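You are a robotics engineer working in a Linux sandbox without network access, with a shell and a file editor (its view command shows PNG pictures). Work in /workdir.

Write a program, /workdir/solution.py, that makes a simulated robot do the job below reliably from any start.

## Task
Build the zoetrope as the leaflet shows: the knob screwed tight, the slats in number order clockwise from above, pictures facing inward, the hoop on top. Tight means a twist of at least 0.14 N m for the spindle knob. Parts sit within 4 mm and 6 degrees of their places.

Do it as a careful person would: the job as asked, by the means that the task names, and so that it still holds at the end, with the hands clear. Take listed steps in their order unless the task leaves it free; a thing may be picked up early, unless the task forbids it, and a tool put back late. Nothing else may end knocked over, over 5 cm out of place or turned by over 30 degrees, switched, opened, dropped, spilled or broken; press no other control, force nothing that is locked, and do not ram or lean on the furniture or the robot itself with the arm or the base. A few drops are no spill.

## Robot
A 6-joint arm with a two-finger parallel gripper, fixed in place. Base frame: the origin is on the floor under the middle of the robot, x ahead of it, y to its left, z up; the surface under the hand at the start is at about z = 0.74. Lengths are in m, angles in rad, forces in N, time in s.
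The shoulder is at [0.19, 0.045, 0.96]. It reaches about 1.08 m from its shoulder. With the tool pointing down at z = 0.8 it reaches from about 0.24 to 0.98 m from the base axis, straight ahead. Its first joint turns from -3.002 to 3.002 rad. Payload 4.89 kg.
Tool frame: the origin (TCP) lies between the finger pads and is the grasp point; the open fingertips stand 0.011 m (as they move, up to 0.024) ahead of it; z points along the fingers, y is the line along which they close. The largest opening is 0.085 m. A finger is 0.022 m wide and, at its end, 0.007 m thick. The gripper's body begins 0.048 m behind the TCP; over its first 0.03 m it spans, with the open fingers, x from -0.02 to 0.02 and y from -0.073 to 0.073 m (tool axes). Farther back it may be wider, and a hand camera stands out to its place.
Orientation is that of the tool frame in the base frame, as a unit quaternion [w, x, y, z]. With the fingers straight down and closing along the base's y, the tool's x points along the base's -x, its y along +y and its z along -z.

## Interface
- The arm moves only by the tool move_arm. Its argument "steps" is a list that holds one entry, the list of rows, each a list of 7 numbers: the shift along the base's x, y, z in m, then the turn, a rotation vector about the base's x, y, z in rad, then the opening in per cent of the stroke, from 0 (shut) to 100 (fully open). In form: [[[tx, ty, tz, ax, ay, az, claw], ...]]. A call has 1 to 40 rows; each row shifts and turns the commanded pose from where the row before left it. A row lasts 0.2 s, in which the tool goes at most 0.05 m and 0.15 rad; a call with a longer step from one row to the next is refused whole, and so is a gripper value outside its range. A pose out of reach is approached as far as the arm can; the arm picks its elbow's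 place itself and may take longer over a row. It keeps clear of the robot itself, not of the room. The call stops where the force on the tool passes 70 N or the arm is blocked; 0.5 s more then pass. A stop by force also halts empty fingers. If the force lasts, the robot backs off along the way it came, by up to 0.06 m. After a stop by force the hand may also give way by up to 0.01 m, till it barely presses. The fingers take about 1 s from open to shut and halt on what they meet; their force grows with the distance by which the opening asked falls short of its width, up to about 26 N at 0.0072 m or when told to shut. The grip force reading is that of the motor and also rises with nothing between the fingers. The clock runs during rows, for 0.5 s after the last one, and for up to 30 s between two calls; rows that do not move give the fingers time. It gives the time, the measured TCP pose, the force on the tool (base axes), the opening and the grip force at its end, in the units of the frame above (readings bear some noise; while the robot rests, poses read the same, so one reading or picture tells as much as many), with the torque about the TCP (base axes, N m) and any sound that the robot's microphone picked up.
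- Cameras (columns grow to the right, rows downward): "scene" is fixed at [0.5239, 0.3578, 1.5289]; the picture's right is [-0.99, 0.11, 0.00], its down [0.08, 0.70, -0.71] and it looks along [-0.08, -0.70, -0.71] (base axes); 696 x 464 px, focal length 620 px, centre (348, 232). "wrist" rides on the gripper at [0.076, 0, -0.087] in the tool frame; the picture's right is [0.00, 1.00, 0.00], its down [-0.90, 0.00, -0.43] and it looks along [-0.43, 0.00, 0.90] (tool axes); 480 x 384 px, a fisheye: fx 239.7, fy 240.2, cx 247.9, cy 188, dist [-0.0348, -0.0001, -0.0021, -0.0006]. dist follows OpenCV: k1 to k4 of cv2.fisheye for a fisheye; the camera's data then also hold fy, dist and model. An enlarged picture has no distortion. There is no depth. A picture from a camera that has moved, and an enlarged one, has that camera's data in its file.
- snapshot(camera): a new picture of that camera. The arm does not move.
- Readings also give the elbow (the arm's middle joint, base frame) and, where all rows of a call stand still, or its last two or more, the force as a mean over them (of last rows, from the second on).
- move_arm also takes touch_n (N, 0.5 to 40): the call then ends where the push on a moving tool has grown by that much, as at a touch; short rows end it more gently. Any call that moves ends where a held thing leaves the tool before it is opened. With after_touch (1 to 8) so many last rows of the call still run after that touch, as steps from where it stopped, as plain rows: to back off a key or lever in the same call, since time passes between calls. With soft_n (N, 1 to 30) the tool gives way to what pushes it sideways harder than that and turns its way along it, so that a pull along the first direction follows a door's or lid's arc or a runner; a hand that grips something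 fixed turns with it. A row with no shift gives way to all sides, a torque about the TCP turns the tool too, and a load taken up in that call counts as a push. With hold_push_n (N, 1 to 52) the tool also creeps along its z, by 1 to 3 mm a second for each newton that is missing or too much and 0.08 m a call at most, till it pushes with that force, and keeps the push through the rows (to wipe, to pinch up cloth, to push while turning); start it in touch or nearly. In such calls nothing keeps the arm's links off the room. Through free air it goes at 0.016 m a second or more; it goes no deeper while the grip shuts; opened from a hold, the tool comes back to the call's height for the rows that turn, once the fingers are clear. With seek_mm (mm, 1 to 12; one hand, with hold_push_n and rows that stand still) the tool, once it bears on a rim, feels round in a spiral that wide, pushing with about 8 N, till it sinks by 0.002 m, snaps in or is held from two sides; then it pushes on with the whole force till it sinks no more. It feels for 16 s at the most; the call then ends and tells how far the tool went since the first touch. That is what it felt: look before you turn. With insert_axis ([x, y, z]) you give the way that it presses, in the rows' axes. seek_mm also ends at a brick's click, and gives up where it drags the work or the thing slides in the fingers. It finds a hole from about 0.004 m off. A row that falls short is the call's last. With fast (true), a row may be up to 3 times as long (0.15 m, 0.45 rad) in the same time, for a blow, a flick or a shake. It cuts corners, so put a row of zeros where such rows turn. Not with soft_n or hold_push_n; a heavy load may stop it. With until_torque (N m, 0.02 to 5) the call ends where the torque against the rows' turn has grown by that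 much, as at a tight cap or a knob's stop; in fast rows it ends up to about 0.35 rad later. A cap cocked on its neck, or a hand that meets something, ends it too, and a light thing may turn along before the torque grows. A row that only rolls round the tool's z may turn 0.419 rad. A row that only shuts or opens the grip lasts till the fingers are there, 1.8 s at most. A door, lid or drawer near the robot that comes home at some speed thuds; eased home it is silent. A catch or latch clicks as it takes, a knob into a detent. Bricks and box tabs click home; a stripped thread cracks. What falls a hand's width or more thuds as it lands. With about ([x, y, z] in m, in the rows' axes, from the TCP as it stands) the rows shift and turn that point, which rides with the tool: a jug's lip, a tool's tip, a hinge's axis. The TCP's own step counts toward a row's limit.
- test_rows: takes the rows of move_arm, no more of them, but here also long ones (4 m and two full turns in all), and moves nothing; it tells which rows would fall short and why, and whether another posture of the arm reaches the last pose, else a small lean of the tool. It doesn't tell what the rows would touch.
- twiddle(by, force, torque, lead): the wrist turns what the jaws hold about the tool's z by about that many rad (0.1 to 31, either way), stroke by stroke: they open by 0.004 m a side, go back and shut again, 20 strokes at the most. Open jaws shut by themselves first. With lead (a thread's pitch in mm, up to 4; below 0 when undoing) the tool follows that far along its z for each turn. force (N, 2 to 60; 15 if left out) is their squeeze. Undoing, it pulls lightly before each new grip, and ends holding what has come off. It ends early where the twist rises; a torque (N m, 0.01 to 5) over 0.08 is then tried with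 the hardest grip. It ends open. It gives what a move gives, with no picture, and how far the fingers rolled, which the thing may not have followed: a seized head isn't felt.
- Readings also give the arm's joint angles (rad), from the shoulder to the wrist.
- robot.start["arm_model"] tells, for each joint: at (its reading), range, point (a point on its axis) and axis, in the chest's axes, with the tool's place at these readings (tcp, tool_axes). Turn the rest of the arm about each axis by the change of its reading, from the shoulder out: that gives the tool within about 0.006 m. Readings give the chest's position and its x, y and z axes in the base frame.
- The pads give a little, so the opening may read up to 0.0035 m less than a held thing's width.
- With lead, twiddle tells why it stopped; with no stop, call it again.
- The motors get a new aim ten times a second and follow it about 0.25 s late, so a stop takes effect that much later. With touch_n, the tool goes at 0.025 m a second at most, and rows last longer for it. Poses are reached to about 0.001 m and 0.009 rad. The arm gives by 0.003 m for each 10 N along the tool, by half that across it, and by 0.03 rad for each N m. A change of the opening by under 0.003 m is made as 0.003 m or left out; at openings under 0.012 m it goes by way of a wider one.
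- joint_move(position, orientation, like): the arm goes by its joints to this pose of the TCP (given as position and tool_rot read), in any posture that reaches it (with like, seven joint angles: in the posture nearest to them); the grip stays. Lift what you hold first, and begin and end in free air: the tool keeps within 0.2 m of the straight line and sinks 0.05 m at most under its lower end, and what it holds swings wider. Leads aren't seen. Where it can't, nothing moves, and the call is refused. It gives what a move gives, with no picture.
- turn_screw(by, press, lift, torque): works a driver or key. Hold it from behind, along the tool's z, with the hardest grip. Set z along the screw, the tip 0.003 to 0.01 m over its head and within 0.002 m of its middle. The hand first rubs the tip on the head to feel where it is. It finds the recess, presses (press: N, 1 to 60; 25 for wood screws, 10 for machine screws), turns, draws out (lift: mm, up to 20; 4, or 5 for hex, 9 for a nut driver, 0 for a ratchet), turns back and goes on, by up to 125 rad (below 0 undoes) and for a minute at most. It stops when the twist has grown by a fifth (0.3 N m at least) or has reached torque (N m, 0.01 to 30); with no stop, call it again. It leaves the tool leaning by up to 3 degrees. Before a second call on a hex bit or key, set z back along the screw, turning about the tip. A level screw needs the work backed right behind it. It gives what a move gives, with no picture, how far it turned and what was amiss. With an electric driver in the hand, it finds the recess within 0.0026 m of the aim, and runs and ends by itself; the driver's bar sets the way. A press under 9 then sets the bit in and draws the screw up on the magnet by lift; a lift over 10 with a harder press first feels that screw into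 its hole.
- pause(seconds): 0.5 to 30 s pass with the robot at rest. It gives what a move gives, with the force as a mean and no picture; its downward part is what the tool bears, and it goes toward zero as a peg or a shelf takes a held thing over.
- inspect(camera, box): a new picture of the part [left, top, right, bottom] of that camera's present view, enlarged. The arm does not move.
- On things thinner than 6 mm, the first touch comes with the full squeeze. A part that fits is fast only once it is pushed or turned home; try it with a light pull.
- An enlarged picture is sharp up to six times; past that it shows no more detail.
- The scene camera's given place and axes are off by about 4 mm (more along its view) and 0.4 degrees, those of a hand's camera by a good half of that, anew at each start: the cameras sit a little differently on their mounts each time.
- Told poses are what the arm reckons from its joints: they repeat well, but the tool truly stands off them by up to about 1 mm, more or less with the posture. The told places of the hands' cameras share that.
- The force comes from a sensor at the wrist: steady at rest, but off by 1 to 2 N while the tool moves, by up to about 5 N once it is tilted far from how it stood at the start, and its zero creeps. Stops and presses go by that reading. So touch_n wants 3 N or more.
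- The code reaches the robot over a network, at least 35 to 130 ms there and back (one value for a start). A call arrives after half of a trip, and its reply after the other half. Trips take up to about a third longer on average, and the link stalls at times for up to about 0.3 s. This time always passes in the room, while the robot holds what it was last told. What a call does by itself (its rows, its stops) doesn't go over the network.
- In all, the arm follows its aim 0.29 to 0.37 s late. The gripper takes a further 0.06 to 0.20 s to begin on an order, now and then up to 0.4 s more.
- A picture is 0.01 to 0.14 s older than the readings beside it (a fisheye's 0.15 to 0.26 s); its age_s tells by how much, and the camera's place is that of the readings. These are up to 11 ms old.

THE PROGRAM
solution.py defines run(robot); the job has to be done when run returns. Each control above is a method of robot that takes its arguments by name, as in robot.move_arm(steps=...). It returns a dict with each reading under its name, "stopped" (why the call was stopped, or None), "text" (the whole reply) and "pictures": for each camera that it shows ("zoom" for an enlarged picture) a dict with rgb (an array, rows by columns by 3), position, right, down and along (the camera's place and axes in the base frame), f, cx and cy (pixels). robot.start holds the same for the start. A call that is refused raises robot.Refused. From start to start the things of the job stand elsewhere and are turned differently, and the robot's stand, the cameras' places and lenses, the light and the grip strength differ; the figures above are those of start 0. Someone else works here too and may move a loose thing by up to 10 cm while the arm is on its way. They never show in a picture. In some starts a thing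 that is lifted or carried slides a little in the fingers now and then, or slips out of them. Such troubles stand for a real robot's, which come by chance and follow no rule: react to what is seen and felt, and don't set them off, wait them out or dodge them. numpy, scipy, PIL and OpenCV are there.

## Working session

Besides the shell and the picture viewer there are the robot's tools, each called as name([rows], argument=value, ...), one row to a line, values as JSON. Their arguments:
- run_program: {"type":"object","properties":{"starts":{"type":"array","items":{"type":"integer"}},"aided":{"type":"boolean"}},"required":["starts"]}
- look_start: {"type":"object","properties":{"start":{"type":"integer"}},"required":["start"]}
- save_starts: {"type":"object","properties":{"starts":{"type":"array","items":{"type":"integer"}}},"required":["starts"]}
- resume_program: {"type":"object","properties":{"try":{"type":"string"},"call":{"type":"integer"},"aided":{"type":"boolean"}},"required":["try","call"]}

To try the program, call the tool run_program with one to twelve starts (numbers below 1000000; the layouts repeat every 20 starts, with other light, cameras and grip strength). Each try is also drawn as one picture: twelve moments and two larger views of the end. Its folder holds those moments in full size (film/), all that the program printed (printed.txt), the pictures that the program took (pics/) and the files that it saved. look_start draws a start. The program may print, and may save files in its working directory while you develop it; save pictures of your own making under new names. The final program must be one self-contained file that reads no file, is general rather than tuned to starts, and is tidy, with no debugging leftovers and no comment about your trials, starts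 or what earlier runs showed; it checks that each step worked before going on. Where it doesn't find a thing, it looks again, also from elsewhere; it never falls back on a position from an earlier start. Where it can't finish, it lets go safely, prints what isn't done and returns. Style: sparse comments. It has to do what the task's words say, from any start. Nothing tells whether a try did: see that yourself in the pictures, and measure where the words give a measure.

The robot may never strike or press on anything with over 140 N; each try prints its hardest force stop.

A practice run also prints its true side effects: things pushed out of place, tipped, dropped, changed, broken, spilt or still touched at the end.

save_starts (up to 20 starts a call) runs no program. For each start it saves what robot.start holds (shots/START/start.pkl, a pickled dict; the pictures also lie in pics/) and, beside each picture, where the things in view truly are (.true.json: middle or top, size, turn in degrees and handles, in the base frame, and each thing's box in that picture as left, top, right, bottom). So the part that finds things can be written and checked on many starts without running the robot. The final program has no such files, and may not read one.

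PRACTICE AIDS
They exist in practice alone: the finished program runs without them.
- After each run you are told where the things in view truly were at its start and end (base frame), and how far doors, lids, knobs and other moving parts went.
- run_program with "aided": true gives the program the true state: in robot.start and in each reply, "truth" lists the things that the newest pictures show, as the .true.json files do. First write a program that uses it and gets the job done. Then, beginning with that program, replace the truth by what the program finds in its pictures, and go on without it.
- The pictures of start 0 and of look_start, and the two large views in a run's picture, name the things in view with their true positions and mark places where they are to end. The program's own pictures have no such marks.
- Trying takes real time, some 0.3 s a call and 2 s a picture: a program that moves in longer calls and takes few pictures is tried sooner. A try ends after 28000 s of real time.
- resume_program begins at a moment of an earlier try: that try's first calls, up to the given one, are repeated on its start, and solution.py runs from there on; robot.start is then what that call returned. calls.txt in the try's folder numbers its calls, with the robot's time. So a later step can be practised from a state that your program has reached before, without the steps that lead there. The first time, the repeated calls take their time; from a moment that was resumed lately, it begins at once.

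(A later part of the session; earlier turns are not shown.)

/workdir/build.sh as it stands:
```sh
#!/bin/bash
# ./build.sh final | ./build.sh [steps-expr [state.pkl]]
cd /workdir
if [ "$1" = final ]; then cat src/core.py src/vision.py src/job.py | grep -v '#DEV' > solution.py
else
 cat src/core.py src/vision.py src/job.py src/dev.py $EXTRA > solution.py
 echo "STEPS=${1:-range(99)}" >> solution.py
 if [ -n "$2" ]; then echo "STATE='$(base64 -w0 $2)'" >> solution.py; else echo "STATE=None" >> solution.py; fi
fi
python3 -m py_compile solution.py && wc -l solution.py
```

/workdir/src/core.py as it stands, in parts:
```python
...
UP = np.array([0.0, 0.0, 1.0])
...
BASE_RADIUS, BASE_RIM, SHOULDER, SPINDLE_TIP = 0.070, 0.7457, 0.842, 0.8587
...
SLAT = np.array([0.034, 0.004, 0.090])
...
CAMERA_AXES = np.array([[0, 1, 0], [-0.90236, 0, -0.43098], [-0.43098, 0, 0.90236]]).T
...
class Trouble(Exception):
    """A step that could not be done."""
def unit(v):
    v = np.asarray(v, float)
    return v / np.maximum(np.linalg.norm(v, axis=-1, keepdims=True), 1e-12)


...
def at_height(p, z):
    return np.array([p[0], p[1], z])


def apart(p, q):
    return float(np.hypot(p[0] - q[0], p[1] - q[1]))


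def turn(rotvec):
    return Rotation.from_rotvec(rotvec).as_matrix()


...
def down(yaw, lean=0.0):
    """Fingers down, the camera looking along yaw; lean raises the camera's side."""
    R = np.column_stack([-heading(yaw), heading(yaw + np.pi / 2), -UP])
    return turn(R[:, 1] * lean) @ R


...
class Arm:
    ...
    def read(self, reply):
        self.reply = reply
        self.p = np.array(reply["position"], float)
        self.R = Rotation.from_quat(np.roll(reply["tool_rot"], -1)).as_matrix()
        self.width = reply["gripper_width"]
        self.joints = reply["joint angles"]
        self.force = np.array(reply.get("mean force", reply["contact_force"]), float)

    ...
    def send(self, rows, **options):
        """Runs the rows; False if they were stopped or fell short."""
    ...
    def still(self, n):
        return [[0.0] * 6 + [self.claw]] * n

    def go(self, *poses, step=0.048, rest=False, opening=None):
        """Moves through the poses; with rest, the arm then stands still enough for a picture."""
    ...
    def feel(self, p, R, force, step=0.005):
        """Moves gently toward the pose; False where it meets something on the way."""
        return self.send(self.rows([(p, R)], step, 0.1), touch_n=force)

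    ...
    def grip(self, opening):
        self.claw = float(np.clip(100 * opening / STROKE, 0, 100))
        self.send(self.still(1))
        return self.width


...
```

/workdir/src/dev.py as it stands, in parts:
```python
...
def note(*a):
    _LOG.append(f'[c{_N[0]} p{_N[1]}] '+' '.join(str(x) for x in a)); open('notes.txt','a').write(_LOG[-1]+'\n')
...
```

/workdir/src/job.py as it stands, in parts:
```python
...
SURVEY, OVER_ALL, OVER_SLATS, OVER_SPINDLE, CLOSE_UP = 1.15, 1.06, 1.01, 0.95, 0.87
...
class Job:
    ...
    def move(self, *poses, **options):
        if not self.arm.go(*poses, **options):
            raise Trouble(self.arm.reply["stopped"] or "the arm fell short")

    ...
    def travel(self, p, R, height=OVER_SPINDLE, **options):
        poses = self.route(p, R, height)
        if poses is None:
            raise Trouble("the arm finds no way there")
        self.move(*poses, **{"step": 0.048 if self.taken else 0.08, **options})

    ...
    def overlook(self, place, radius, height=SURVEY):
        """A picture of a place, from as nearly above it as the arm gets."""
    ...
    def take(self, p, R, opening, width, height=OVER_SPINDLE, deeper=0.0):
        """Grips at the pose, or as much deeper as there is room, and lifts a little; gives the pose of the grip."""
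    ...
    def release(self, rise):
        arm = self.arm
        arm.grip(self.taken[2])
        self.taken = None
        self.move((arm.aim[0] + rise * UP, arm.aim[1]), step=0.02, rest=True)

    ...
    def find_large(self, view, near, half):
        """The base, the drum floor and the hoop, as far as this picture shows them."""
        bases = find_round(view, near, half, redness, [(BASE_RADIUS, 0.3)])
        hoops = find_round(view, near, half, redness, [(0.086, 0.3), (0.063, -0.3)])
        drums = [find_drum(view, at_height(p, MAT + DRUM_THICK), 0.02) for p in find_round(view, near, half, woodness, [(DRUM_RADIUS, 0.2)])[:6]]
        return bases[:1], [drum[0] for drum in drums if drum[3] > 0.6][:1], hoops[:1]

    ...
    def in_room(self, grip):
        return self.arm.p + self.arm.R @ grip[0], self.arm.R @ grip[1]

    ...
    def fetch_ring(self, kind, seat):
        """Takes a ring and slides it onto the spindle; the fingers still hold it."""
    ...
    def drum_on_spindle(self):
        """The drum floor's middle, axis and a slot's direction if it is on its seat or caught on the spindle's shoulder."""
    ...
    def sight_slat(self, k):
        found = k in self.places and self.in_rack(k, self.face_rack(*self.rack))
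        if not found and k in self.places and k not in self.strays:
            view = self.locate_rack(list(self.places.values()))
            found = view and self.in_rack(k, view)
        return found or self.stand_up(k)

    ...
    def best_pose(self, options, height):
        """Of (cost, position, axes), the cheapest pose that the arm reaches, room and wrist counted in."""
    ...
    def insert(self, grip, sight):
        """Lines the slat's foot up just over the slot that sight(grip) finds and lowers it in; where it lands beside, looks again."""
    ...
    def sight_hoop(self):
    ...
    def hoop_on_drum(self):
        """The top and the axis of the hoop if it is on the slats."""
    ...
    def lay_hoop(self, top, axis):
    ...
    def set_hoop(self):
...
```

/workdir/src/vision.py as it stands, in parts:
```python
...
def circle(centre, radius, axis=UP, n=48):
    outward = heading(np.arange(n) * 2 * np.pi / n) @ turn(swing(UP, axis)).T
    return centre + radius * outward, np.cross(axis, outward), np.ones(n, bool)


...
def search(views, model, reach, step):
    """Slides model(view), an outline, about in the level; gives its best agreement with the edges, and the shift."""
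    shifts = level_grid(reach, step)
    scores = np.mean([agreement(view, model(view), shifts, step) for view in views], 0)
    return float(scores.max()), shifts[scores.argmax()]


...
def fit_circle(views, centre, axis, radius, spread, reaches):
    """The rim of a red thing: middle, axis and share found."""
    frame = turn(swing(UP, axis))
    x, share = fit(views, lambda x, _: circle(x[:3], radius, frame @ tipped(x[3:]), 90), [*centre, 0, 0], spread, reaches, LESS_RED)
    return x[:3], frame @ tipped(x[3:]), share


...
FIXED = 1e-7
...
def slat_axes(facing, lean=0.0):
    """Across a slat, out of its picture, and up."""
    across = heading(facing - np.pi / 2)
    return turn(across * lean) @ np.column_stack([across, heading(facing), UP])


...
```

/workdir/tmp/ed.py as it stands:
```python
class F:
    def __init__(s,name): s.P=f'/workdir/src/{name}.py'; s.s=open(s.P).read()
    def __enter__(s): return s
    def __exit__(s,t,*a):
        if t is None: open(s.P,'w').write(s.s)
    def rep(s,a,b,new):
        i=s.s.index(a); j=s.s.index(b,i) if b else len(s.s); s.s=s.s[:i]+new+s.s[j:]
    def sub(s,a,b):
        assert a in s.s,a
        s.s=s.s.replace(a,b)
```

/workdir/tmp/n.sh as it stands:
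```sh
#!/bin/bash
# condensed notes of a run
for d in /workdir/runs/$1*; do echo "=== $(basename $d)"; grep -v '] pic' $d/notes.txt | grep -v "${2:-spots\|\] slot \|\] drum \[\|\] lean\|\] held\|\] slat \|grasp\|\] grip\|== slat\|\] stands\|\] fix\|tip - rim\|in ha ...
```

View /workdir/runs/035_start84/film.png

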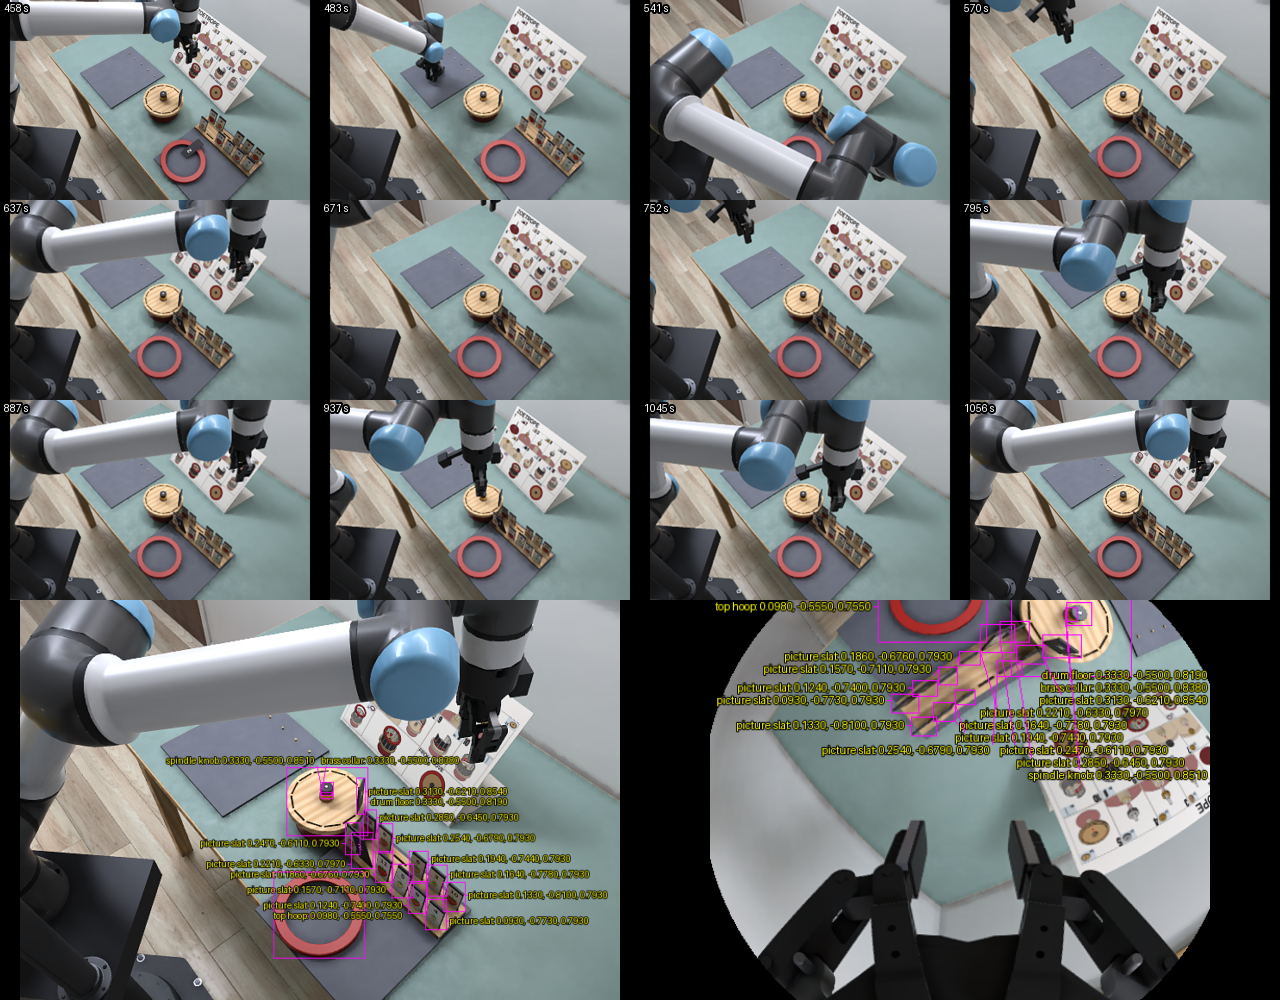

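```bash
cd /workdir && sed -n '296,332p' runs/035_start84/calls.txt | tr '\n' ';'; echo; sed -n '296,332p' runs/034_start84/calls.txt | tr '\n' ';'; ls runs/035_start84/film
```

```text
296 504.5 s move_arm;297 505.8 s move_arm;298 507.2 s move_arm;299 507.3 s inspect;300 507.5 s test_rows;301 507.6 s test_rows;302 507.8 s test_rows;303 507.9 s test_rows;304 508.0 s test_rows;305 508.2 s test_rows;306 513.5 s move_arm;307 514.7 s move_arm;308 515.6 s move_arm;309 515.8 s test_rows;310 517.9 s move_arm;311 518.1 s inspect;312 518.4 s test_rows;313 521.7 s move_arm;314 521.8 s inspect;315 521.9 s test_rows;316 522.9 s move_arm;317 523.0 s inspect;318 525.1 s test_rows;319 528.1 s move_arm;320 528.2 s inspect;321 536.8 s test_rows;322 538.8 s move_arm;323 538.9 s inspect;324 541.0 s test_rows;325 543.3 s move_arm;326 543.5 s inspect;327 543.6 s test_rows;328 546.4 s move_arm;329 546.6 s inspect;330 546.8 s test_rows;331 551.1 s move_arm;332 551.2 s inspect;
296 504.5 s move_arm;297 505.8 s move_arm;298 507.2 s move_arm;299 507.3 s inspect;300 507.5 s test_rows;301 507.6 s test_rows;302 507.8 s test_rows;303 507.9 s test_rows;304 508.0 s test_rows;305 508.2 s test_rows;306 509.9 s move_arm;307 511.5 s move_arm;308 512.5 s move_arm;309 512.6 s test_rows;310 515.1 s move_arm;311 515.3 s inspect;312 515.6 s test_rows;313 518.2 s move_arm;314 518.4 s inspect;315 518.5 s test_rows;316 521.1 s move_arm;317 521.2 s inspect;318 523.3 s test_rows;319 526.3 s move_arm;320 526.4 s inspect;321 535.0 s test_rows;322 537.0 s move_arm;323 537.1 s inspect;324 539.2 s test_rows;325 541.5 s move_arm;326 541.6 s inspect;327 541.8 s test_rows;328 544.5 s move_arm;329 544.8 s inspect;330 546.9 s test_rows;331 547.1 s test_rows;332 547.2 s test_rows;00_458s.png
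01_483s.png
02_541s.png
03_570s.png
04_637s.png
05_671s.png
06_752s.png
07_795s.png
08_887s.png
09_937s.png
10_1045s.png
11_1056s.png
```

```bash
cd /workdir
cat > tmp/moved.py <<'E'
import glob,re,json,numpy as np
for d in sorted(glob.glob('/workdir/runs/0[123]*')):
    try: txt=open(d+'/notes.txt').read()
    except: continue
    s=int(d.split('start')[1]); 
    ex=re.findall(r'examine \[.*?\] \[(.*?)\]',txt)
    if not ex: continue
    T=[]
    for f in glob.glob(f'/workdir/shots/{s%20}/pics/*.true.json'):
        j=json.load(open(f)); j=j if isinstance(j,list) else j.get('things',j)
        T+=[(t['name'],np.array(t.get('middle',t.get('top')))) for t in j]
    out=[]
    for e in ex[:6]:
        p=np.array(e.split(),float); n,q=min(T,key=lambda t:np.linalg.norm(t[1][:2]-p[:2])); out.append(f'{n.split()[-1][:4]}:{np.linalg.norm(q[:2]-p[:2])*1e3:.0f}')
    m=re.search(r'\] drum \[(.*?)\]',txt); q=[t[1] for t in T if 'drum' in t[0]]
    if m and q: out.append(f'DRUM:{np.linalg.norm(np.array(m.group(1).split(),float)[:2]-q[0][:2])*1e3:.0f}')
    print(d.split('/')[-1],*out)
E
python3 tmp/moved.py
```

```text
Traceback (most recent call last):
  File "/workdir/tmp/moved.py", line 14, in <module>
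    p=np.array(e.split(),float); n,q=min(T,key=lambda t:np.linalg.norm(t[1][:2]-p[:2])); out.append(f'{n.split()[-1][:4]}:{np.linalg.norm(q[:2]-p[:2])*1e3:.0f}')
                                     ~~~^^^^^^^^^^^^^^^^^^^^^^^^^^^^^^^^^^^^^^^^^^^^^^^
  File "/workdir/tmp/moved.py", line 14, in <lambda>
    p=np.array(e.split(),float); n,q=min(T,key=lambda t:np.linalg.norm(t[1][:2]-p[:2])); out.append(f'{n.split()[-1][:4]}:{np.linalg.norm(q[:2]-p[:2])*1e3:.0f}')
                                                                       ~~~~^^^^
IndexError: too many indices for array: array is 0-dimensional, but 1 were indexed
```

```bash
cd /workdir && sed -i "s/for t in j\]/for t in j if t.get('middle') or t.get('top')]/" tmp/moved.py && python3 tmp/moved.py; python3 -c "
import json;j=json.load(open('/workdir/shots/4/pics/000_scene.true.json'));print(str(j)[:900])"
```

```text
{'time_s': 0.0, 'things': [{'name': 'wooden column', 'centre': [0.585, -0.536, 0.755], 'size': [0.032, 0.032, 0.03], 'yaw': 52.0, 'tilt': 90, 'foot_top_z': [0.733, 0.778], 'box': [224, 286, 240, 301]}, {'name': 'brass collar', 'centre': [0.682, -0.336, 0.752], 'size': [0.024, 0.024, 0.008], 'yaw': -135.0, 'tilt': 0, 'foot_top_z': [0.748, 0.756], 'box': [215, 381, 228, 393]}, {'name': 'ball bearing', 'centre': [0.645, -0.445, 0.75], 'size': [0.028, 0.028, 0.009], 'yaw': 64.0, 'tilt': 26, 'foot_top_z': [0.738, 0.762], 'box': [215, 330, 228, 343]}, {'name': 'drum floor', 'centre': [0.507, -0.305, 0.762], 'size': [0.174, 0.174, 0.029], 'yaw': -29.0, 'tilt': 0, 'foot_top_z': [0.748, 0.777], 'box': [263, 320, 343, 400]}, {'name': 'brass collar', 'centre': [0.269, -0.368, 0.744], 'size': [0.024, 0.024, 0.008], 'yaw': -111.0, 'tilt': 0, 'foot_top_z': [0.74, 0.748], 'box': [374, 286, 384, 296]}, Traceback (most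 recent call last):
  File "/workdir/tmp/moved.py", line 14, in <module>
    p=np.array(e.split(),float); n,q=min(T,key=lambda t:np.linalg.norm(t[1][:2]-p[:2])); out.append(f'{n.split()[-1][:4]}:{np.linalg.norm(q[:2]-p[:2])*1e3:.0f}')
                                     ~~~^^^^^^^^^^^^^^^^^^^^^^^^^^^^^^^^^^^^^^^^^^^^^^^
ValueError: min() iterable argument is empty
```

```bash
cd /workdir && sed -i "s/t.get('middle',t.get('top'))/t['centre']/; s/if t.get('middle') or t.get('top')/if t.get('centre')/" tmp/moved.py && python3 tmp/moved.py
```

```text
Traceback (most recent call last):
  File "/workdir/tmp/moved.py", line 16, in <module>
    if m and q: out.append(f'DRUM:{np.linalg.norm(np.array(m.group(1).split(),float)[:2]-q[0][:2])*1e3:.0f}')
                                                  ~~~~~~~~^^^^^^^^^^^^^^^^^^^^^^^^^^
ValueError: could not convert string to float: 'array(['
```

```bash
cd /workdir && sed -i "s/r'\\\\\] drum \\\\\[(.\*?)\\\\\]'/r'\\\\] drum \\\\[([-0-9. ]*?)\\\\]'/" tmp/moved.py && grep -n "drum " tmp/moved.py | head -2; python3 tmp/moved.py
```

```text
15:    m=re.search(r'\] drum \[([-0-9. ]*?)\]',txt); q=[t[1] for t in T if 'drum' in t[0]]
015_start0 colu:2 coll:1 slat:120 bear:114 colu:214 bear:114
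016_start1 coll:1 bear:50 coll:0 coll:0 bear:51 bear:1
017_start1 colu:0 coll:0 bear:50 coll:1 bear:1 coll:0
018_start42 colu:1 coll:1 bear:1 coll:1 bear:74
018_start44 colu:1 coll:1 bear:0 coll:0 bear:66
018_start55 colu:1 coll:1 bear:1 coll:1 bear:70
020_start41 colu:1 coll:1 bear:52 coll:0 bear:0 DRUM:1072
020_start43 colu:1 coll:0 bear:0 DRUM:612
020_start49 colu:4 colu:0 coll:1 bear:84 bear:1 DRUM:564
030_start65 colu:0 coll:1 bear:68 bear:0 coll:0 bear:68 DRUM:2
030_start71 colu:1 coll:0 bear:54 bear:0 coll:1 bear:54 DRUM:4
031_start60 colu:0 coll:0 coll:36 coll:1 bear:116 bear:0 DRUM:1
031_start66 colu:1 coll:1 bear:1 coll:1 bear:75 DRUM:1
031_start67 colu:1 coll:0 bear:1 coll:0 coll:27 coll:35 DRUM:2
031_start68 colu:1 coll:1 bear:1 coll:1 bear:77 DRUM:2
031_start70 colu:0 coll:0 bear:1 coll:1 bear:52 bear:58 DRUM:1
031_start73 colu:0 coll:1 bear:0 coll:0 bear:45 DRUM:0
```

```bash
cd /workdir && python3 - <<'E'
import sys; sys.path.insert(0,'tmp')
from ed import F
with F('job') as f:
    f.rep('''        view = self.overlook(self.base, 0.095, OVER_SPINDLE)
        rim = at_height''','''        self.fix[:3] += CAMERA_AXES.T''','''        rim, view = self.sight_base()
        if view is None:
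            raise Trouble("the base is not to be seen")
''')
    f.sub('''    def calibrate(self):
''','''    def sight_base(self):
        """The middle of the base's rim, where it was or round about, and the picture that shows it, if one does."""
        for wide in (False, True):
            for near in self.find_large(self.overlook(self.base, 0.26), self.base, 0.3)[0] if wide else [self.base]:
                view, rim = self.overlook(near, 0.095, OVER_SPINDLE), at_height(near, BASE_RIM)
                rim += search([view], lambda _: circle(rim, BASE_RADIUS), 0.02, 0.002)[1]
                rim, _, share = fit_circle([view], rim, UP, BASE_RADIUS, [0.005, 0.005, 0.008, FIXED, FIXED], (12, 6, 3, 2))
                note('base', np.round((rim - self.base) * 1e3, 1), round(share, 2))  #DEV
                if share > 0.5:
                    return rim, view
        return self.base, None

    def follow_base(self):
        """After trouble, allows that the base was moved, as long as the drum floor does not hide it."""
        if self.unsure and apart(self.base, self.drum) > 0.01:
            rim = self.sight_base()[0]
            if apart(rim, self.base) > 0.002:
                self.base = at_height(rim, BASE_RIM)

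    def calibrate(self):
''')
    f.sub('''            return
        self.fetch_ring(kind, seat)
''','''            return
        self.follow_base()
        self.fetch_ring(kind, seat)
''')
    f.sub('''        found = self.unsure and self.drum_on_spindle()
        if not found or''','''        found = self.unsure and self.drum_on_spindle()
        if not found:
            self.follow_base()
        if not found or''')
E
cat > src/x.py <<'E'
LIMIT=420
_set=Job.set_slat; _ONCE=[2]
def set_slat(self,k):
    if k in _ONCE:
        _ONCE.remove(k); foot,axes=self.sight_slat(k); opts=[]
        for flip in (0,np.pi):
            for lean in (0.55,-0.55):
                R=axes@down(flip,lean); opts.append((0,foot+(SLAT[2]-0.012)*axes[:,2]-0.012*R[:,2],R))
        p,R=self.best_pose(opts,OVER_SPINDLE); self.take(p,R,0.02,SLAT[1]); self.move((p+0.1*UP,R)); grip=(foot-p)@R,R.T@axes; opts=[]
        for f in np.arange(12)*np.pi/6:
            for s in (1,-1):
                ax=slat_axes(f)@turn([0,s*np.pi/2,0]); R=ax@grip[1].T
                if -R[2,2]>np.cos(1.15): opts.append((0,self.spare+[0.03,0.04,0.017]-0.045*ax[:,2]-R@grip[0],R))
        p,R=self.best_pose(opts,OVER_SLATS); self.travel(p+0.015*UP,R,OVER_SLATS); self.arm.feel(p,R,4,0.003); self.release(0.05)
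        self.places.pop(k); self.strays[k]=self.spare+[0.03,0.04,0.017]; note('placed on edge')
    _set(self,k)
Job.set_slat=set_slat
E
EXTRA=src/x.py ./build.sh '[9,10]' tmp/s84.state
```

```text
1860 solution.py
```

resume_program(try="032_start84", call=221, aided=true)

```text
start 84: the program ran to its end; ended at 668 s after 226 calls; force stops 0; side effects: none; picture: runs/036_start84/film.png
truly, at the start (base frame, m): wooden column middle [0.585, -0.537, 0.755], turned 52.0 degrees; brass collar middle [0.682, -0.336, 0.752], turned -135.0 degrees; ball bearing middle [0.645, -0.445, 0.75], turned 64.0 degrees; drum floor middle [0.507, -0.305, 0.762], turned -29.0 degrees; brass collar middle [0.269, -0.368, 0.744], turned -111.0 degrees; picture slat middle [0.209, -0.826, 0.793], turned -135.0 degrees; picture slat middle [0.202, -0.755, 0.793], turned -135.0 degrees; picture slat middle [0.146, -0.889, 0.793], turned -135.0 degrees; picture slat middle [0.075, -0.882, 0.793], turned -135.0 degrees; picture slat middle [0.138, -0.819, 0.793], turned -135.0 degrees; picture slat middle [0.177, -0.857, 0.793], turned -135.0 degrees; picture slat middle [0.234, -0.723, 0.793], turned -135.0 degrees; picture slat middle [0.241, -0.794, 0.793], turned -135.0 degrees; picture slat middle [0.107, -0.85, 0.793], turned -135.0 degrees; picture slat middle [0.114, -0.921, 0.793], turned -135.0 degrees; picture slat middle [0.17, -0.787, 0.793], turned -135.0 degrees
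truly, at the end (base frame, m): drum floor middle [0.332, -0.551, 0.819], turned 15.0 degrees; brass collar middle [0.332, -0.551, 0.838], turned -6.0 degrees; picture slat middle [0.384, -0.603, 0.854], turned -135.0 degrees; picture slat middle [0.351, -0.622, 0.854], turned -165.0 degrees; picture slat middle [0.312, -0.623, 0.854], turned 165.0 degrees; picture slat middle [0.075, -0.882, 0.793], turned -135.0 degrees; picture slat middle [0.139, -0.819, 0.793], turned -135.0 degrees; picture slat middle [0.177, -0.858, 0.793], turned -135.0 degrees; picture slat middle [0.234, -0.723, 0.793], turned -135.0 degrees; picture slat middle [0.241, -0.794, 0.793], turned -135.0 degrees; picture slat middle [0.107, -0.851, 0.793], turned -135.0 degrees; picture slat middle [0.114, -0.921, 0.793], turned -135.0 degrees; picture slat middle [0.17, -0.787, 0.793], turned -135.0 degrees; picture slat middle [0.273, -0.762, 0.793], turned -135.0 degrees; top hoop middle [0.088, -0.647, 0.755], turned -33.0 degrees; spindle knob middle [0.332, -0.55, 0.851], turned -49.0 degrees
The zoetrope is built.
```

```bash
cd /workdir; tmp/n.sh 036 'zzzz\|count\|slots\|\] slot \|\] drum \|\] lean'
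```

```text
=== 036_start84
0,0 == slat 2 458
6,2 loose [ 0.1386 -0.6821 0.7622] [ 0.073 -0.963 -0.26 ] 0.49
33,2 pose 2.09 lean 0.07 crowd 0.0 [ 0.113 -0.654 0.776]
37,2 grip 0.0338 [ 0.2 0.6 -3.5] [ 0.3 -0.1 1.1]
40,2 pose -0.97 lean 0.33 crowd 0.0 [ 0.478 -0.288 0.771]
51,4 loose [ 0.5068 -0.3042 0.7491] [-0.013 -1. -0.005] 0.87
69,4 pose -0.58 lean -0.57 crowd 0.0 [ 0.478 -0.287 0.773]
75,4 grip 0.0338 [ 1.3 -0.2 0.4] [1.4 1.1 3.6]
81,4 pose 1.24 lean 1.0 crowd 0.33 [ 0.185 -0.738 0.825]
85,5 gripped [ 0.6 -0.2 0.1 4.4 3. 10.7] 0.86
85,5 place 4 [-0.4 1. 0.4] -0.002 1.0
92,5 insert [-0.19 -0.7 14.61] [-0.33 0.15 1.41] [2. 1.1 2.6]
101,5 grip 0.004 [ 0.2 1.2 -0.8] [0.4 0.1 0.5]
106,6 held [ -0.22 -0.1 0.27 -0.33 -14.86] 1.0
109,6 insert [-0.25 0.12 14.34] [-0.37 -0. 1.54] [ 0.1 -1. 0.9]
113,7 stands [ 0.96 0.4 -3.16] 0.79
113,7 == slat 3 551
116,8 slat 3 [ 0.1455 -0.8884 0.748 ] 1.0 0.92 [ 0.6 -0.7]
121,8 pose 1.59 lean 0.55 crowd 0.45 [ 0.15 -0.884 0.836]
125,8 grip 0.004 [0.5 1. 0.4] [-1.1 1.3 0.9]
131,8 pose 8.11 lean -1.02 crowd 2.67 [ 0.537 -0.222 0.771]
136,8 placed on edge
142,10 loose [ 0.5379 -0.2649 0.7647] [ 1. -0.01 -0.001] 0.55
144,10 pose 2.09 lean 0.13 crowd 0.0 [ 0.538 -0.227 0.773]
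148,10 grip 0.004 [-0.9 0.5 -0.1] [ 0.8 0.2 -0. ]
151,10 pose -0.3 lean 0.1 crowd 0.21 [ 0.471 -0.29 0.77 ]
162,12 loose [ 0.5079 -0.3024 0.7497] [0.042 0.999 0.004] 0.84
180,12 pose -0.6 lean -0.57 crowd 0.0 [ 0.482 -0.281 0.773]
186,12 grip 0.0338 [ 0.7 -0.2 0.1] [1.4 0.9 3.2]
195,12 pose 1.28 lean 1.0 crowd 0.35 [ 0.186 -0.738 0.826]
199,13 gripped [-0.2 -0.2 1. 0.8 3.7 5.1] 0.88
199,13 place 4 [-0.7 0.9 0.4] -0.001 1.0
203,13 insert [ 0.3 0.06 14.9 ] [0.16 0.06 1.2 ] [1.7 1.7 2.3]
212,13 grip 0.004 [ 0.7 -0.5 0. ] [0.1 0.4 0.4]
217,14 held [ -0.52 -0.04 0.39 1.54 -10.22] 1.0
222,14 insert [ 0.22 -0.16 14.87] [-0.13 -0.1 1.47] [0.2 0.4 0. ]
226,15 stands [ 0.68 -3.44 -2.86] 0.79
```

```bash
cd /workdir
grep "== the hoop" runs/030_start71/notes.txt; cat > src/x_hoop.py <<'E'
LIMIT=400
DROPS=[0.2,0.14,0.09,0.04]; _NOW=[None]
_carry=Job.carry_over
def carry_over(self,grip,height,seat):
    d,_NOW[0]=_NOW[0],None
    if d is None: return _carry(self,grip,height,seat)
    arm=self.arm; top,_=self.in_room(grip); c=at_height(self.drum+d*unit((_HOME[0]-self.drum)*[1,1,0]),height)
    up=arm.p+(height-top[2])*UP; arm.go((up,arm.R),(arm.p+c-top,arm.R)); note('DROP',d); arm.grip(0.04); arm.send(arm.still(3)); arm.grip(0); raise Trouble('dropped')
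Job.carry_over=carry_over
_HOME=[]; _ds=dev_steps
def dev_steps(job,steps,slats):
    out,s=_ds(job,steps,slats); _HOME.append(job.hoop); new=[]
    for i,d in enumerate(DROPS):
        def g(d=d,i=i,done=[]):
            if i not in done:
                done.append(i); _NOW[0]=d
                job.lay_hoop(*((i and job.hoop_on_drum()) or job.sight_hoop()))
            job.set_hoop()
        new.append((f'hoop {d}',g))
    return new,[]
E
EXTRA=src/x_hoop.py ./build.sh '[21]' runs/030_start71/state21.pkl
```

```text
[c492 p75] == the hoop 769
1863 solution.py
```

```bash
cd /workdir && sed -i "s/arm.grip(0); raise Trouble/arm.grip(0); self.hoop=_HOME[0]; raise Trouble/" src/x_hoop.py && EXTRA=src/x_hoop.py ./build.sh '[21]' runs/030_start71/state21.pkl
```

```text
1863 solution.py
```

resume_program(try="030_start71", call=493, aided=true)

```text
start 71: the program ran to its end; ended at 1124 s after 354 calls; force stops 0; side effects: none; picture: runs/037_start71/film.png
truly, at the start (base frame, m): wooden column middle [0.796, -0.062, 0.755], turned 165.0 degrees; brass collar middle [0.738, 0.268, 0.752], turned -75.0 degrees; ball bearing middle [0.866, 0.204, 0.744], turned 158.0 degrees; drum floor middle [0.671, 0.089, 0.762], turned 90.0 degrees; brass collar middle [0.522, -0.107, 0.744], turned -78.0 degrees; picture slat middle [0.79, -0.425, 0.793], turned -91.0 degrees; picture slat middle [0.736, -0.379, 0.793], turned -91.0 degrees; picture slat middle [0.788, -0.515, 0.793], turned -91.0 degrees; picture slat middle [0.733, -0.559, 0.793], turned -91.0 degrees; picture slat middle [0.734, -0.469, 0.793], turned -91.0 degrees; picture slat middle [0.789, -0.47, 0.793], turned -91.0 degrees; picture slat middle [0.737, -0.334, 0.793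], turned -91.0 degrees; picture slat middle [0.791, -0.38, 0.793], turned -91.0 degrees; picture slat middle [0.733, -0.514, 0.793], turned -91.0 degrees; picture slat middle [0.787, -0.56, 0.793], turned -91.0 degrees; picture slat middle [0.735, -0.424, 0.793], turned -91.0 degrees
truly, at the end (base frame, m): drum floor middle [0.674, -0.155, 0.819], turned 30.0 degrees; picture slat middle [0.637, -0.219, 0.854], turned 150.0 degrees; picture slat middle [0.61, -0.197, 0.855], turned 120.0 degrees; picture slat middle [0.602, -0.151, 0.855], turned 90.0 degrees; picture slat middle [0.609, -0.117, 0.854], turned 60.0 degrees; picture slat middle [0.638, -0.092, 0.854], turned 30.0 degrees; picture slat middle [0.674, -0.079, 0.854], turned 0.0 degrees; picture slat middle [0.712, -0.091, 0.854], turned -30.0 degrees; picture slat middle [0.739, -0.118, 0.854], turned -60.0 degrees; picture slat middle [0.748, -0.156, 0.854], turned -90.0 degrees; picture slat middle [0.74, -0.193, 0.854], turned -120.0 degrees; picture slat middle [0.713, -0.215, 0.855], turned -150.0 degrees; picture slat middle [0.67, -0.232, 0.855], turned 180.0 degrees; top hoop middle [0.644, -0.209, 0.827], turned 157.0 degrees; spindle knob middle [0.674, -0.155, 0.851], turned 118.0 degrees
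Trouble with hoop 0.2: dropped
Trouble with hoop 0.14: dropped
Trouble with hoop 0.09: dropped
Trouble with hoop 0.09: the hoop is not to be seen
Trouble with hoop 0.09: the hoop is not to be seen
Trouble with hoop 0.09: the hoop is not to be seen
Trouble with hoop 0.09: the hoop is not to be seen
Trouble with hoop 0.09: the hoop is not to be seen
Not done: hoop 0.09, hoop 0.04
```

```bash
cd /workdir; tmp/n.sh 037 'zzzz\|\] grip\|in hand'
```

```text
=== 037_start71
0,0 == hoop 0.2 769
3,1 hoop [ 0.535 -0.4086 0.7618] [-0.001 -0.005 1. ] 1.0
5,1 pose -4.62 lean 0.0 crowd 0.0 [ 0.469 -0.447 0.773]
11,1 DROP 0.2
14,1 TROUBLE dropped
16,1 == hoop 0.2 789
22,3 hoop on [15.4 3.5 -9.9] [-0.089 0.124 0.988] 0.11
25,4 hoop [ 0.5594 -0.3348 0.7603] [-0.051 0.036 0.998] 1.0
27,4 pose -4.59 lean -0.06 crowd 0.0 [ 0.493 -0.373 0.77 ]
39,5 hoop down [-0.5 -0.2 -0. ] [-0.2 -0.5 -0.4]
47,7 hoop on [-0.1 0.1 -1.1] [-0.01 0.006 1. ] 0.78
47,7 == hoop 0.14 825
53,9 hoop on [ 0. 0.3 -1.4] [-0.012 0.008 1. ] 0.74
55,9 pose -4.95 lean -0.01 crowd 0.12 [ 0.636 -0.221 0.915]
61,9 DROP 0.14
64,9 TROUBLE dropped
66,9 == hoop 0.14 848
72,11 hoop on [ 8.4 -11.4 -13.2] [-0.147 -0.069 0.987] 0.14
75,12 hoop [ 0.567 -0.3776 0.7636] [-0.003 -0.001 1. ] 0.01
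81,14 hoop [ 0.579 -0.3107 0.7609] [-0.023 0.077 0.997] 1.0
83,14 pose -4.6 lean -0.08 crowd 0.0 [ 0.512 -0.348 0.774]
95,15 hoop down [ 0.4 -0.6 0.2] [ 0.3 -0.1 -0.3]
103,17 hoop on [ 0.5 -0.6 -1.2] [-0.009 0.006 1. ] 0.82
103,17 == hoop 0.09 888
109,19 hoop on [ 0.5 -0.9 -1.2] [-0.01 0.002 1. ] 0.77
111,19 pose -4.98 lean -0.01 crowd 0.11 [ 0.713 -0.09 0.915]
117,19 DROP 0.09
120,19 TROUBLE dropped
122,19 == hoop 0.09 911
128,21 hoop on [ -9.6 -10.8 -15.8] [-0.014 -0.019 1. ] 0.13
131,22 hoop [ 0.562 -0.386 0.762] [0. 0. 1.] 0.0
167,33 TROUBLE the hoop is not to be seen
168,33 == hoop 0.09 953
174,35 hoop on [ -9.7 -10.8 -16.4] [-0.024 -0.026 0.999] 0.15
177,36 hoop [ 0.562 -0.388 0.762] [0. 0. 1.] 0.0
191,40 ASTRAY [ 1.6 0.9 -0.9] {'fast': True}
214,47 TROUBLE the hoop is not to be seen
215,47 == hoop 0.09 996
221,49 hoop on [ -9.4 -10.7 -15.3] [-0.002 -0.018 1. ] 0.14
224,50 hoop [ 0.562 -0.388 0.762] [0. 0. 1.] 0.0
260,61 TROUBLE the hoop is not to be seen
261,61 == hoop 0.09 1038
267,63 hoop on [ -9. -10.5 -17.5] [-0.028 -0.034 0.999] 0.14
270,64 hoop [ 0.562 -0.388 0.762] [0. 0. 1.] 0.0
306,75 TROUBLE the hoop is not to be seen
307,75 == hoop 0.09 1081
313,77 hoop on [ -9.6 -10.4 -15.5] [ 0. -0.013 1. ] 0.14
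316,78 hoop [ 0.562 -0.388 0.762] [0. 0. 1.] 0.0
352,89 TROUBLE the hoop is not to be seen
353,89 ASTRAY [ 1.4 -1.6 -0.2] {}
```

View /workdir/runs/037_start71/film.png

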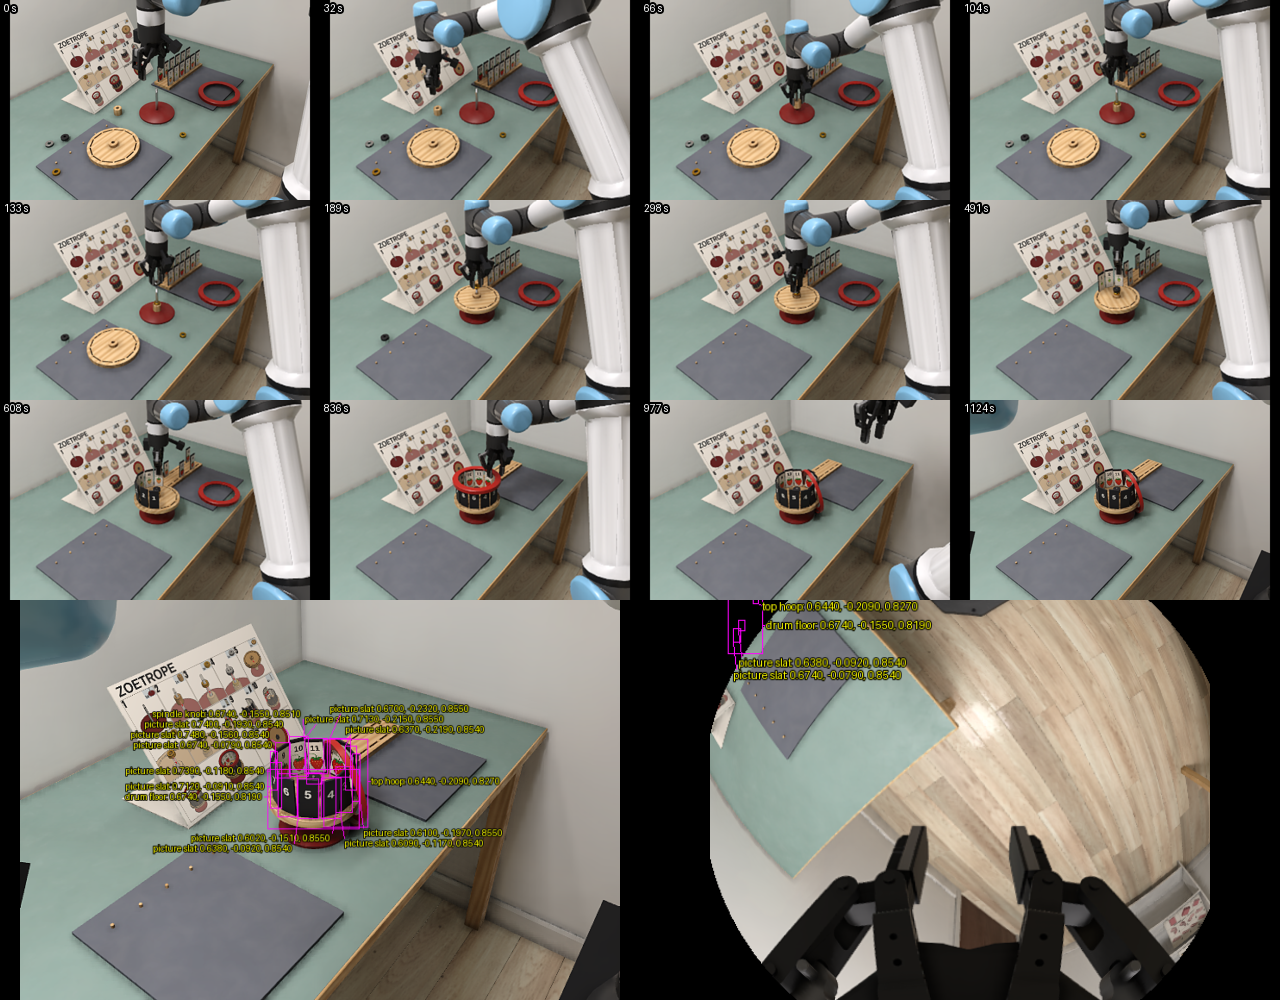

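```bash
cd /workdir
echo "NO_TWIDDLE=True" > src/x.py; EXTRA=src/x.py ./build.sh
```

```text
1844 solution.py
```

run_program(starts=[115,109,114,110], aided=true)

```text
start 115: the program ran to its end; ended at 645 s after 511 calls; force stops 0; side effects: none; picture: runs/038_start115/film.png
truly, at the start (base frame, m): wooden column middle [0.639, -0.216, 0.759], turned -115.0 degrees; brass collar middle [0.546, -0.216, 0.752], turned -163.0 degrees; ball bearing middle [0.616, -0.408, 0.744], turned 62.0 degrees; drum floor middle [0.404, -0.262, 0.762], turned -131.0 degrees; brass collar middle [0.62, -0.489, 0.744], turned -131.0 degrees; picture slat middle [0.145, -0.766, 0.793], turned -130.0 degrees; picture slat middle [0.133, -0.696, 0.793], turned -130.0 degrees; picture slat middle [0.087, -0.835, 0.793], turned -130.0 degrees; picture slat middle [0.016, -0.834, 0.793], turned -130.0 degrees; picture slat middle [0.074, -0.765, 0.793], turned -130.0 degrees; picture slat middle [0.116, -0.8, 0.793], turned -130.0 degrees; picture slat middle [0.162, -0.662, 0.793], turned -130.0 degrees; picture slat middle [0.175, -0.732, 0.793], turned -130.0 degrees; picture slat middle [0.045, -0.799, 0.793], turned -130.0 degrees; picture slat middle [0.058, -0.869, 0.793], turned -130.0 degrees; picture slat middle [0.103, -0.73, 0.793], turned -130.0 degrees
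truly, at the end (base frame, m): drum floor middle [0.262, -0.481, 0.819], turned 167.0 degrees; brass collar middle [0.262, -0.481, 0.838], turned -125.0 degrees; picture slat middle [0.191, -0.503, 0.854], turned 107.0 degrees; picture slat middle [0.19, -0.465, 0.854], turned 77.0 degrees; picture slat middle [0.208, -0.431, 0.854], turned 47.0 degrees; picture slat middle [0.241, -0.41, 0.854], turned 17.0 degrees; picture slat middle [0.279, -0.409, 0.854], turned -13.0 degrees; picture slat middle [0.313, -0.427, 0.854], turned -43.0 degrees; picture slat middle [0.333, -0.459, 0.854], turned -73.0 degrees; picture slat middle [0.335, -0.498, 0.854], turned -103.0 degrees; picture slat middle [0.317, -0.531, 0.854], turned -133.0 degrees; picture slat middle [0.284, -0.553, 0.854], turned -163.0 degrees; picture slat middle [0.246, -0.553, 0.854], turned 168.0 degrees; picture slat middle [0.212, -0.535, 0.854], turned 137.0 degrees; top hoop middle [0.262, -0.481, 0.898], turned -109.0 degrees; spindle knob middle [0.262, -0.481, 0.858], turned -18.0 degrees
The zoetrope is built.

start 109: the program ran to its end; ended at 424 s after 449 calls; force stops 0; side effects: none; picture: runs/038_start109/film.png
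truly, at the start (base frame, m): wooden column middle [0.499, -0.441, 0.763], turned 103.0 degrees; brass collar middle [0.624, -0.247, 0.752], turned -70.0 degrees; ball bearing middle [0.614, -0.408, 0.744], turned -8.0 degrees; drum floor middle [0.439, -0.24, 0.762], turned 49.0 degrees; brass collar middle [0.196, -0.37, 0.744], turned 76.0 degrees; picture slat middle [0.134, -0.762, 0.793], turned -132.0 degrees; picture slat middle [0.122, -0.692, 0.793], turned -132.0 degrees; picture slat middle [0.074, -0.829, 0.793], turned -132.0 degrees; picture slat middle [0.003, -0.826, 0.793], turned -132.0 degrees; picture slat middle [0.063, -0.759, 0.793], turned -132.0 degrees; picture slat middle [0.104, -0.796, 0.793], turned -132.0 degrees; picture slat middle [0.152, -0.658, 0.793], turned -132.0 degrees; picture slat middle [0.163, -0.728, 0.793], turned -132.0 degrees; picture slat middle [0.033, -0.793, 0.793], turned -132.0 degrees; picture slat middle [0.044, -0.863, 0.793], turned -132.0 degrees; picture slat middle [0.092, -0.725, 0.793], turned -132.0 degrees
truly, at the end (base frame, m): wooden column middle [0.262, -0.481, 0.773], turned 78.0 degrees; brass collar middle [0.624, -0.247, 0.752], turned -70.0 degrees; ball bearing middle [0.262, -0.481, 0.8], turned -39.0 degrees; drum floor middle [0.287, -0.471, 0.839], turned -26.0 degrees; picture slat middle [0.134, -0.762, 0.793], turned -132.0 degrees; picture slat middle [0.122, -0.692, 0.793], turned -132.0 degrees; picture slat middle [0.074, -0.829, 0.793], turned -132.0 degrees; picture slat middle [0.003, -0.826, 0.793], turned -132.0 degrees; picture slat middle [0.063, -0.759, 0.793], turned -132.0 degrees; picture slat middle [0.104, -0.796, 0.793], turned -132.0 degrees; picture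 slat middle [0.152, -0.658, 0.793], turned -132.0 degrees; picture slat middle [0.163, -0.728, 0.793], turned -132.0 degrees; picture slat middle [0.033, -0.793, 0.793], turned -132.0 degrees; picture slat middle [0.044, -0.863, 0.793], turned -132.0 degrees; picture slat middle [0.092, -0.725, 0.793], turned -132.0 degrees; picture slat middle [0.193, -0.695, 0.793], turned -132.0 degrees
Trouble with the drum floor: it does not go home
Trouble with the drum floor: the drum floor is not to be seen
Trouble with the drum floor: the drum floor is not to be seen
Trouble with the drum floor: the drum floor is not to be seen
Trouble with the drum floor: the drum floor is not to be seen
Trouble with the drum floor: the drum floor is not to be seen
Not done: the drum floor, the upper collar, the knob, reading the slats' numbers, slat 1, slat 2, slat 3, slat 4, slat 5, slat 6, slat 7, slat 8, slat 9, slat 10, slat 11, slat 12, the full round of slats, the hoop

start 114: the program ran to its end; ended at 699 s after 581 calls; force stops 0; side effects: none; picture: runs/038_start114/film.png
truly, at the start (base frame, m): wooden column middle [0.528, -0.295, 0.763], turned 137.0 degrees; brass collar middle [0.601, -0.233, 0.752], turned -7.0 degrees; ball bearing middle [0.683, -0.315, 0.744], turned -42.0 degrees; drum floor middle [0.442, -0.209, 0.762], turned -135.0 degrees; brass collar middle [0.499, -0.332, 0.752], turned 68.0 degrees; picture slat middle [0.169, -0.732, 0.793], turned -128.0 degrees; picture slat middle [0.153, -0.663, 0.793], turned -128.0 degrees; picture slat middle [0.114, -0.803, 0.793], turned -128.0 degrees; picture slat middle [0.043, -0.805, 0.793], turned -128.0 degrees; picture slat middle [0.098, -0.734, 0.793], turned -128.0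 degrees; picture slat middle [0.142, -0.767, 0.793], turned -128.0 degrees; picture slat middle [0.181, -0.627, 0.793], turned -128.0 degrees; picture slat middle [0.197, -0.696, 0.793], turned -128.0 degrees; picture slat middle [0.071, -0.769, 0.793], turned -128.0 degrees; picture slat middle [0.087, -0.839, 0.793], turned -128.0 degrees; picture slat middle [0.126, -0.698, 0.793], turned -128.0 degrees
truly, at the end (base frame, m): drum floor middle [0.293, -0.443, 0.819], turned 137.0 degrees; brass collar middle [0.293, -0.443, 0.838], turned 17.0 degrees; picture slat middle [0.224, -0.464, 0.854], turned 107.0 degrees; picture slat middle [0.223, -0.426, 0.854], turned 77.0 degrees; picture slat middle [0.24, -0.392, 0.854], turned 47.0 degrees; picture slat middle [0.272, -0.372, 0.854], turned 17.0 degrees; picture slat middle [0.311, -0.37, 0.854], turned -13.0 degrees; picture slat middle [0.344, -0.389, 0.854], turned -43.0 degrees; picture slat middle [0.364, -0.422, 0.854], turned -73.0 degrees; picture slat middle [0.365, -0.46, 0.854], turned -103.0 degrees; picture slat middle [0.346, -0.492, 0.854], turned -133.0 degrees; picture slat middle [0.314, -0.512, 0.854], turned -163.0 degrees; picture slat middle [0.277, -0.514, 0.854], turned 167.0 degrees; picture slat middle [0.242, -0.497, 0.854], turned 137.0 degrees; top hoop middle [0.293, -0.443, 0.898], turned 52.0 degrees; spindle knob middle [0.293, -0.443, 0.858], turned 63.0 degrees
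Trouble with the upper collar: the fingers did not close on it as they should
Trouble with the hoop: stopped in row 3: the held thing left the tool; the commanded pose is now the measured one
The zoetrope is built.

start 110: the program ran to its end; ended at 277 s after 238 calls; force stops 0; side effects: none; picture: runs/038_start110/film.png
truly, at the start (base frame, m): wooden column middle [0.293, -0.393, 0.755], turned 87.0 degrees; brass collar middle [0.672, -0.262, 0.752], turned 2.0 degrees; ball bearing middle [0.753, -0.407, 0.744], turned -31.0 degrees; drum floor middle [0.513, -0.279, 0.762], turned -135.0 degrees; brass collar middle [0.65, -0.437, 0.75], turned 20.0 degrees; picture slat middle [0.258, -0.8, 0.793], turned -134.0 degrees; picture slat middle [0.249, -0.73, 0.793], turned -134.0 degrees; picture slat middle [0.196, -0.866, 0.793], turned -134.0 degrees; picture slat middle [0.125, -0.86, 0.793], turned -134.0 degrees; picture slat middle [0.187, -0.795, 0.793], turned -134.0 degrees; picture slat middle [0.227, -0.833, 0.793], turned -134.0 degrees; picture slat middle [0.28, -0.697, 0.793], turned -134.0 degrees; picture slat middle [0.289, -0.768, 0.793], turned -134.0 degrees; picture slat middle [0.156, -0.828, 0.793], turned -134.0 degrees; picture slat middle [0.165, -0.898, 0.793], turned -134.0 degrees; picture slat middle [0.218, -0.763, 0.793], turned -134.0 degrees
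truly, at the end (base frame, m): drum floor middle [0.368, -0.516, 0.819], turned 179.0 degrees; brass collar middle [0.65, -0.437, 0.75], turned 20.0 degrees; picture slat middle [0.258, -0.8, 0.793], turned -134.0 degrees; picture slat middle [0.249, -0.73, 0.793], turned -134.0 degrees; picture slat middle [0.196, -0.866, 0.793], turned -134.0 degrees; picture slat middle [0.125, -0.86, 0.793], turned -134.0 degrees; picture slat middle [0.187, -0.795, 0.793], turned -134.0 degrees; picture slat middle [0.227, -0.833, 0.793], turned -134.0 degrees; picture slat middle [0.28, -0.697, 0.793], turned -134.0 degrees; picture slat middle [0.289, -0.768, 0.793], turned -134.0 degrees; picture slat middle [0.156, -0.828, 0.793], turned -134.0 degrees; picture slat middle [0.165, -0.898, 0.793], turned -134.0 degrees; picture slat middle [0.218, -0.763, 0.793], turned -134.0 degrees; picture slat middle [0.32, -0.735, 0.793], turned -134.0 degrees; top hoop middle [0.109, -0.595, 0.755], turned 58.0 degrees; spindle knob middle [0.737, -0.357, 0.749], turned 67.0 degrees
Trouble with the upper collar: the arm finds no way there
Trouble with the upper collar: the arm finds no way there
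Trouble with the upper collar: the arm finds no way there
Trouble with the upper collar: the arm finds no way there
Trouble with the upper collar: the arm finds no way there
Trouble with the upper collar: the arm finds no way there
Not done: the upper collar, the knob, reading the slats' numbers, slat 1, slat 2, slat 3, slat 4, slat 5, slat 6, slat 7, slat 8, slat 9, slat 10, slat 11, slat 12, the full round of slats, the hoop
```

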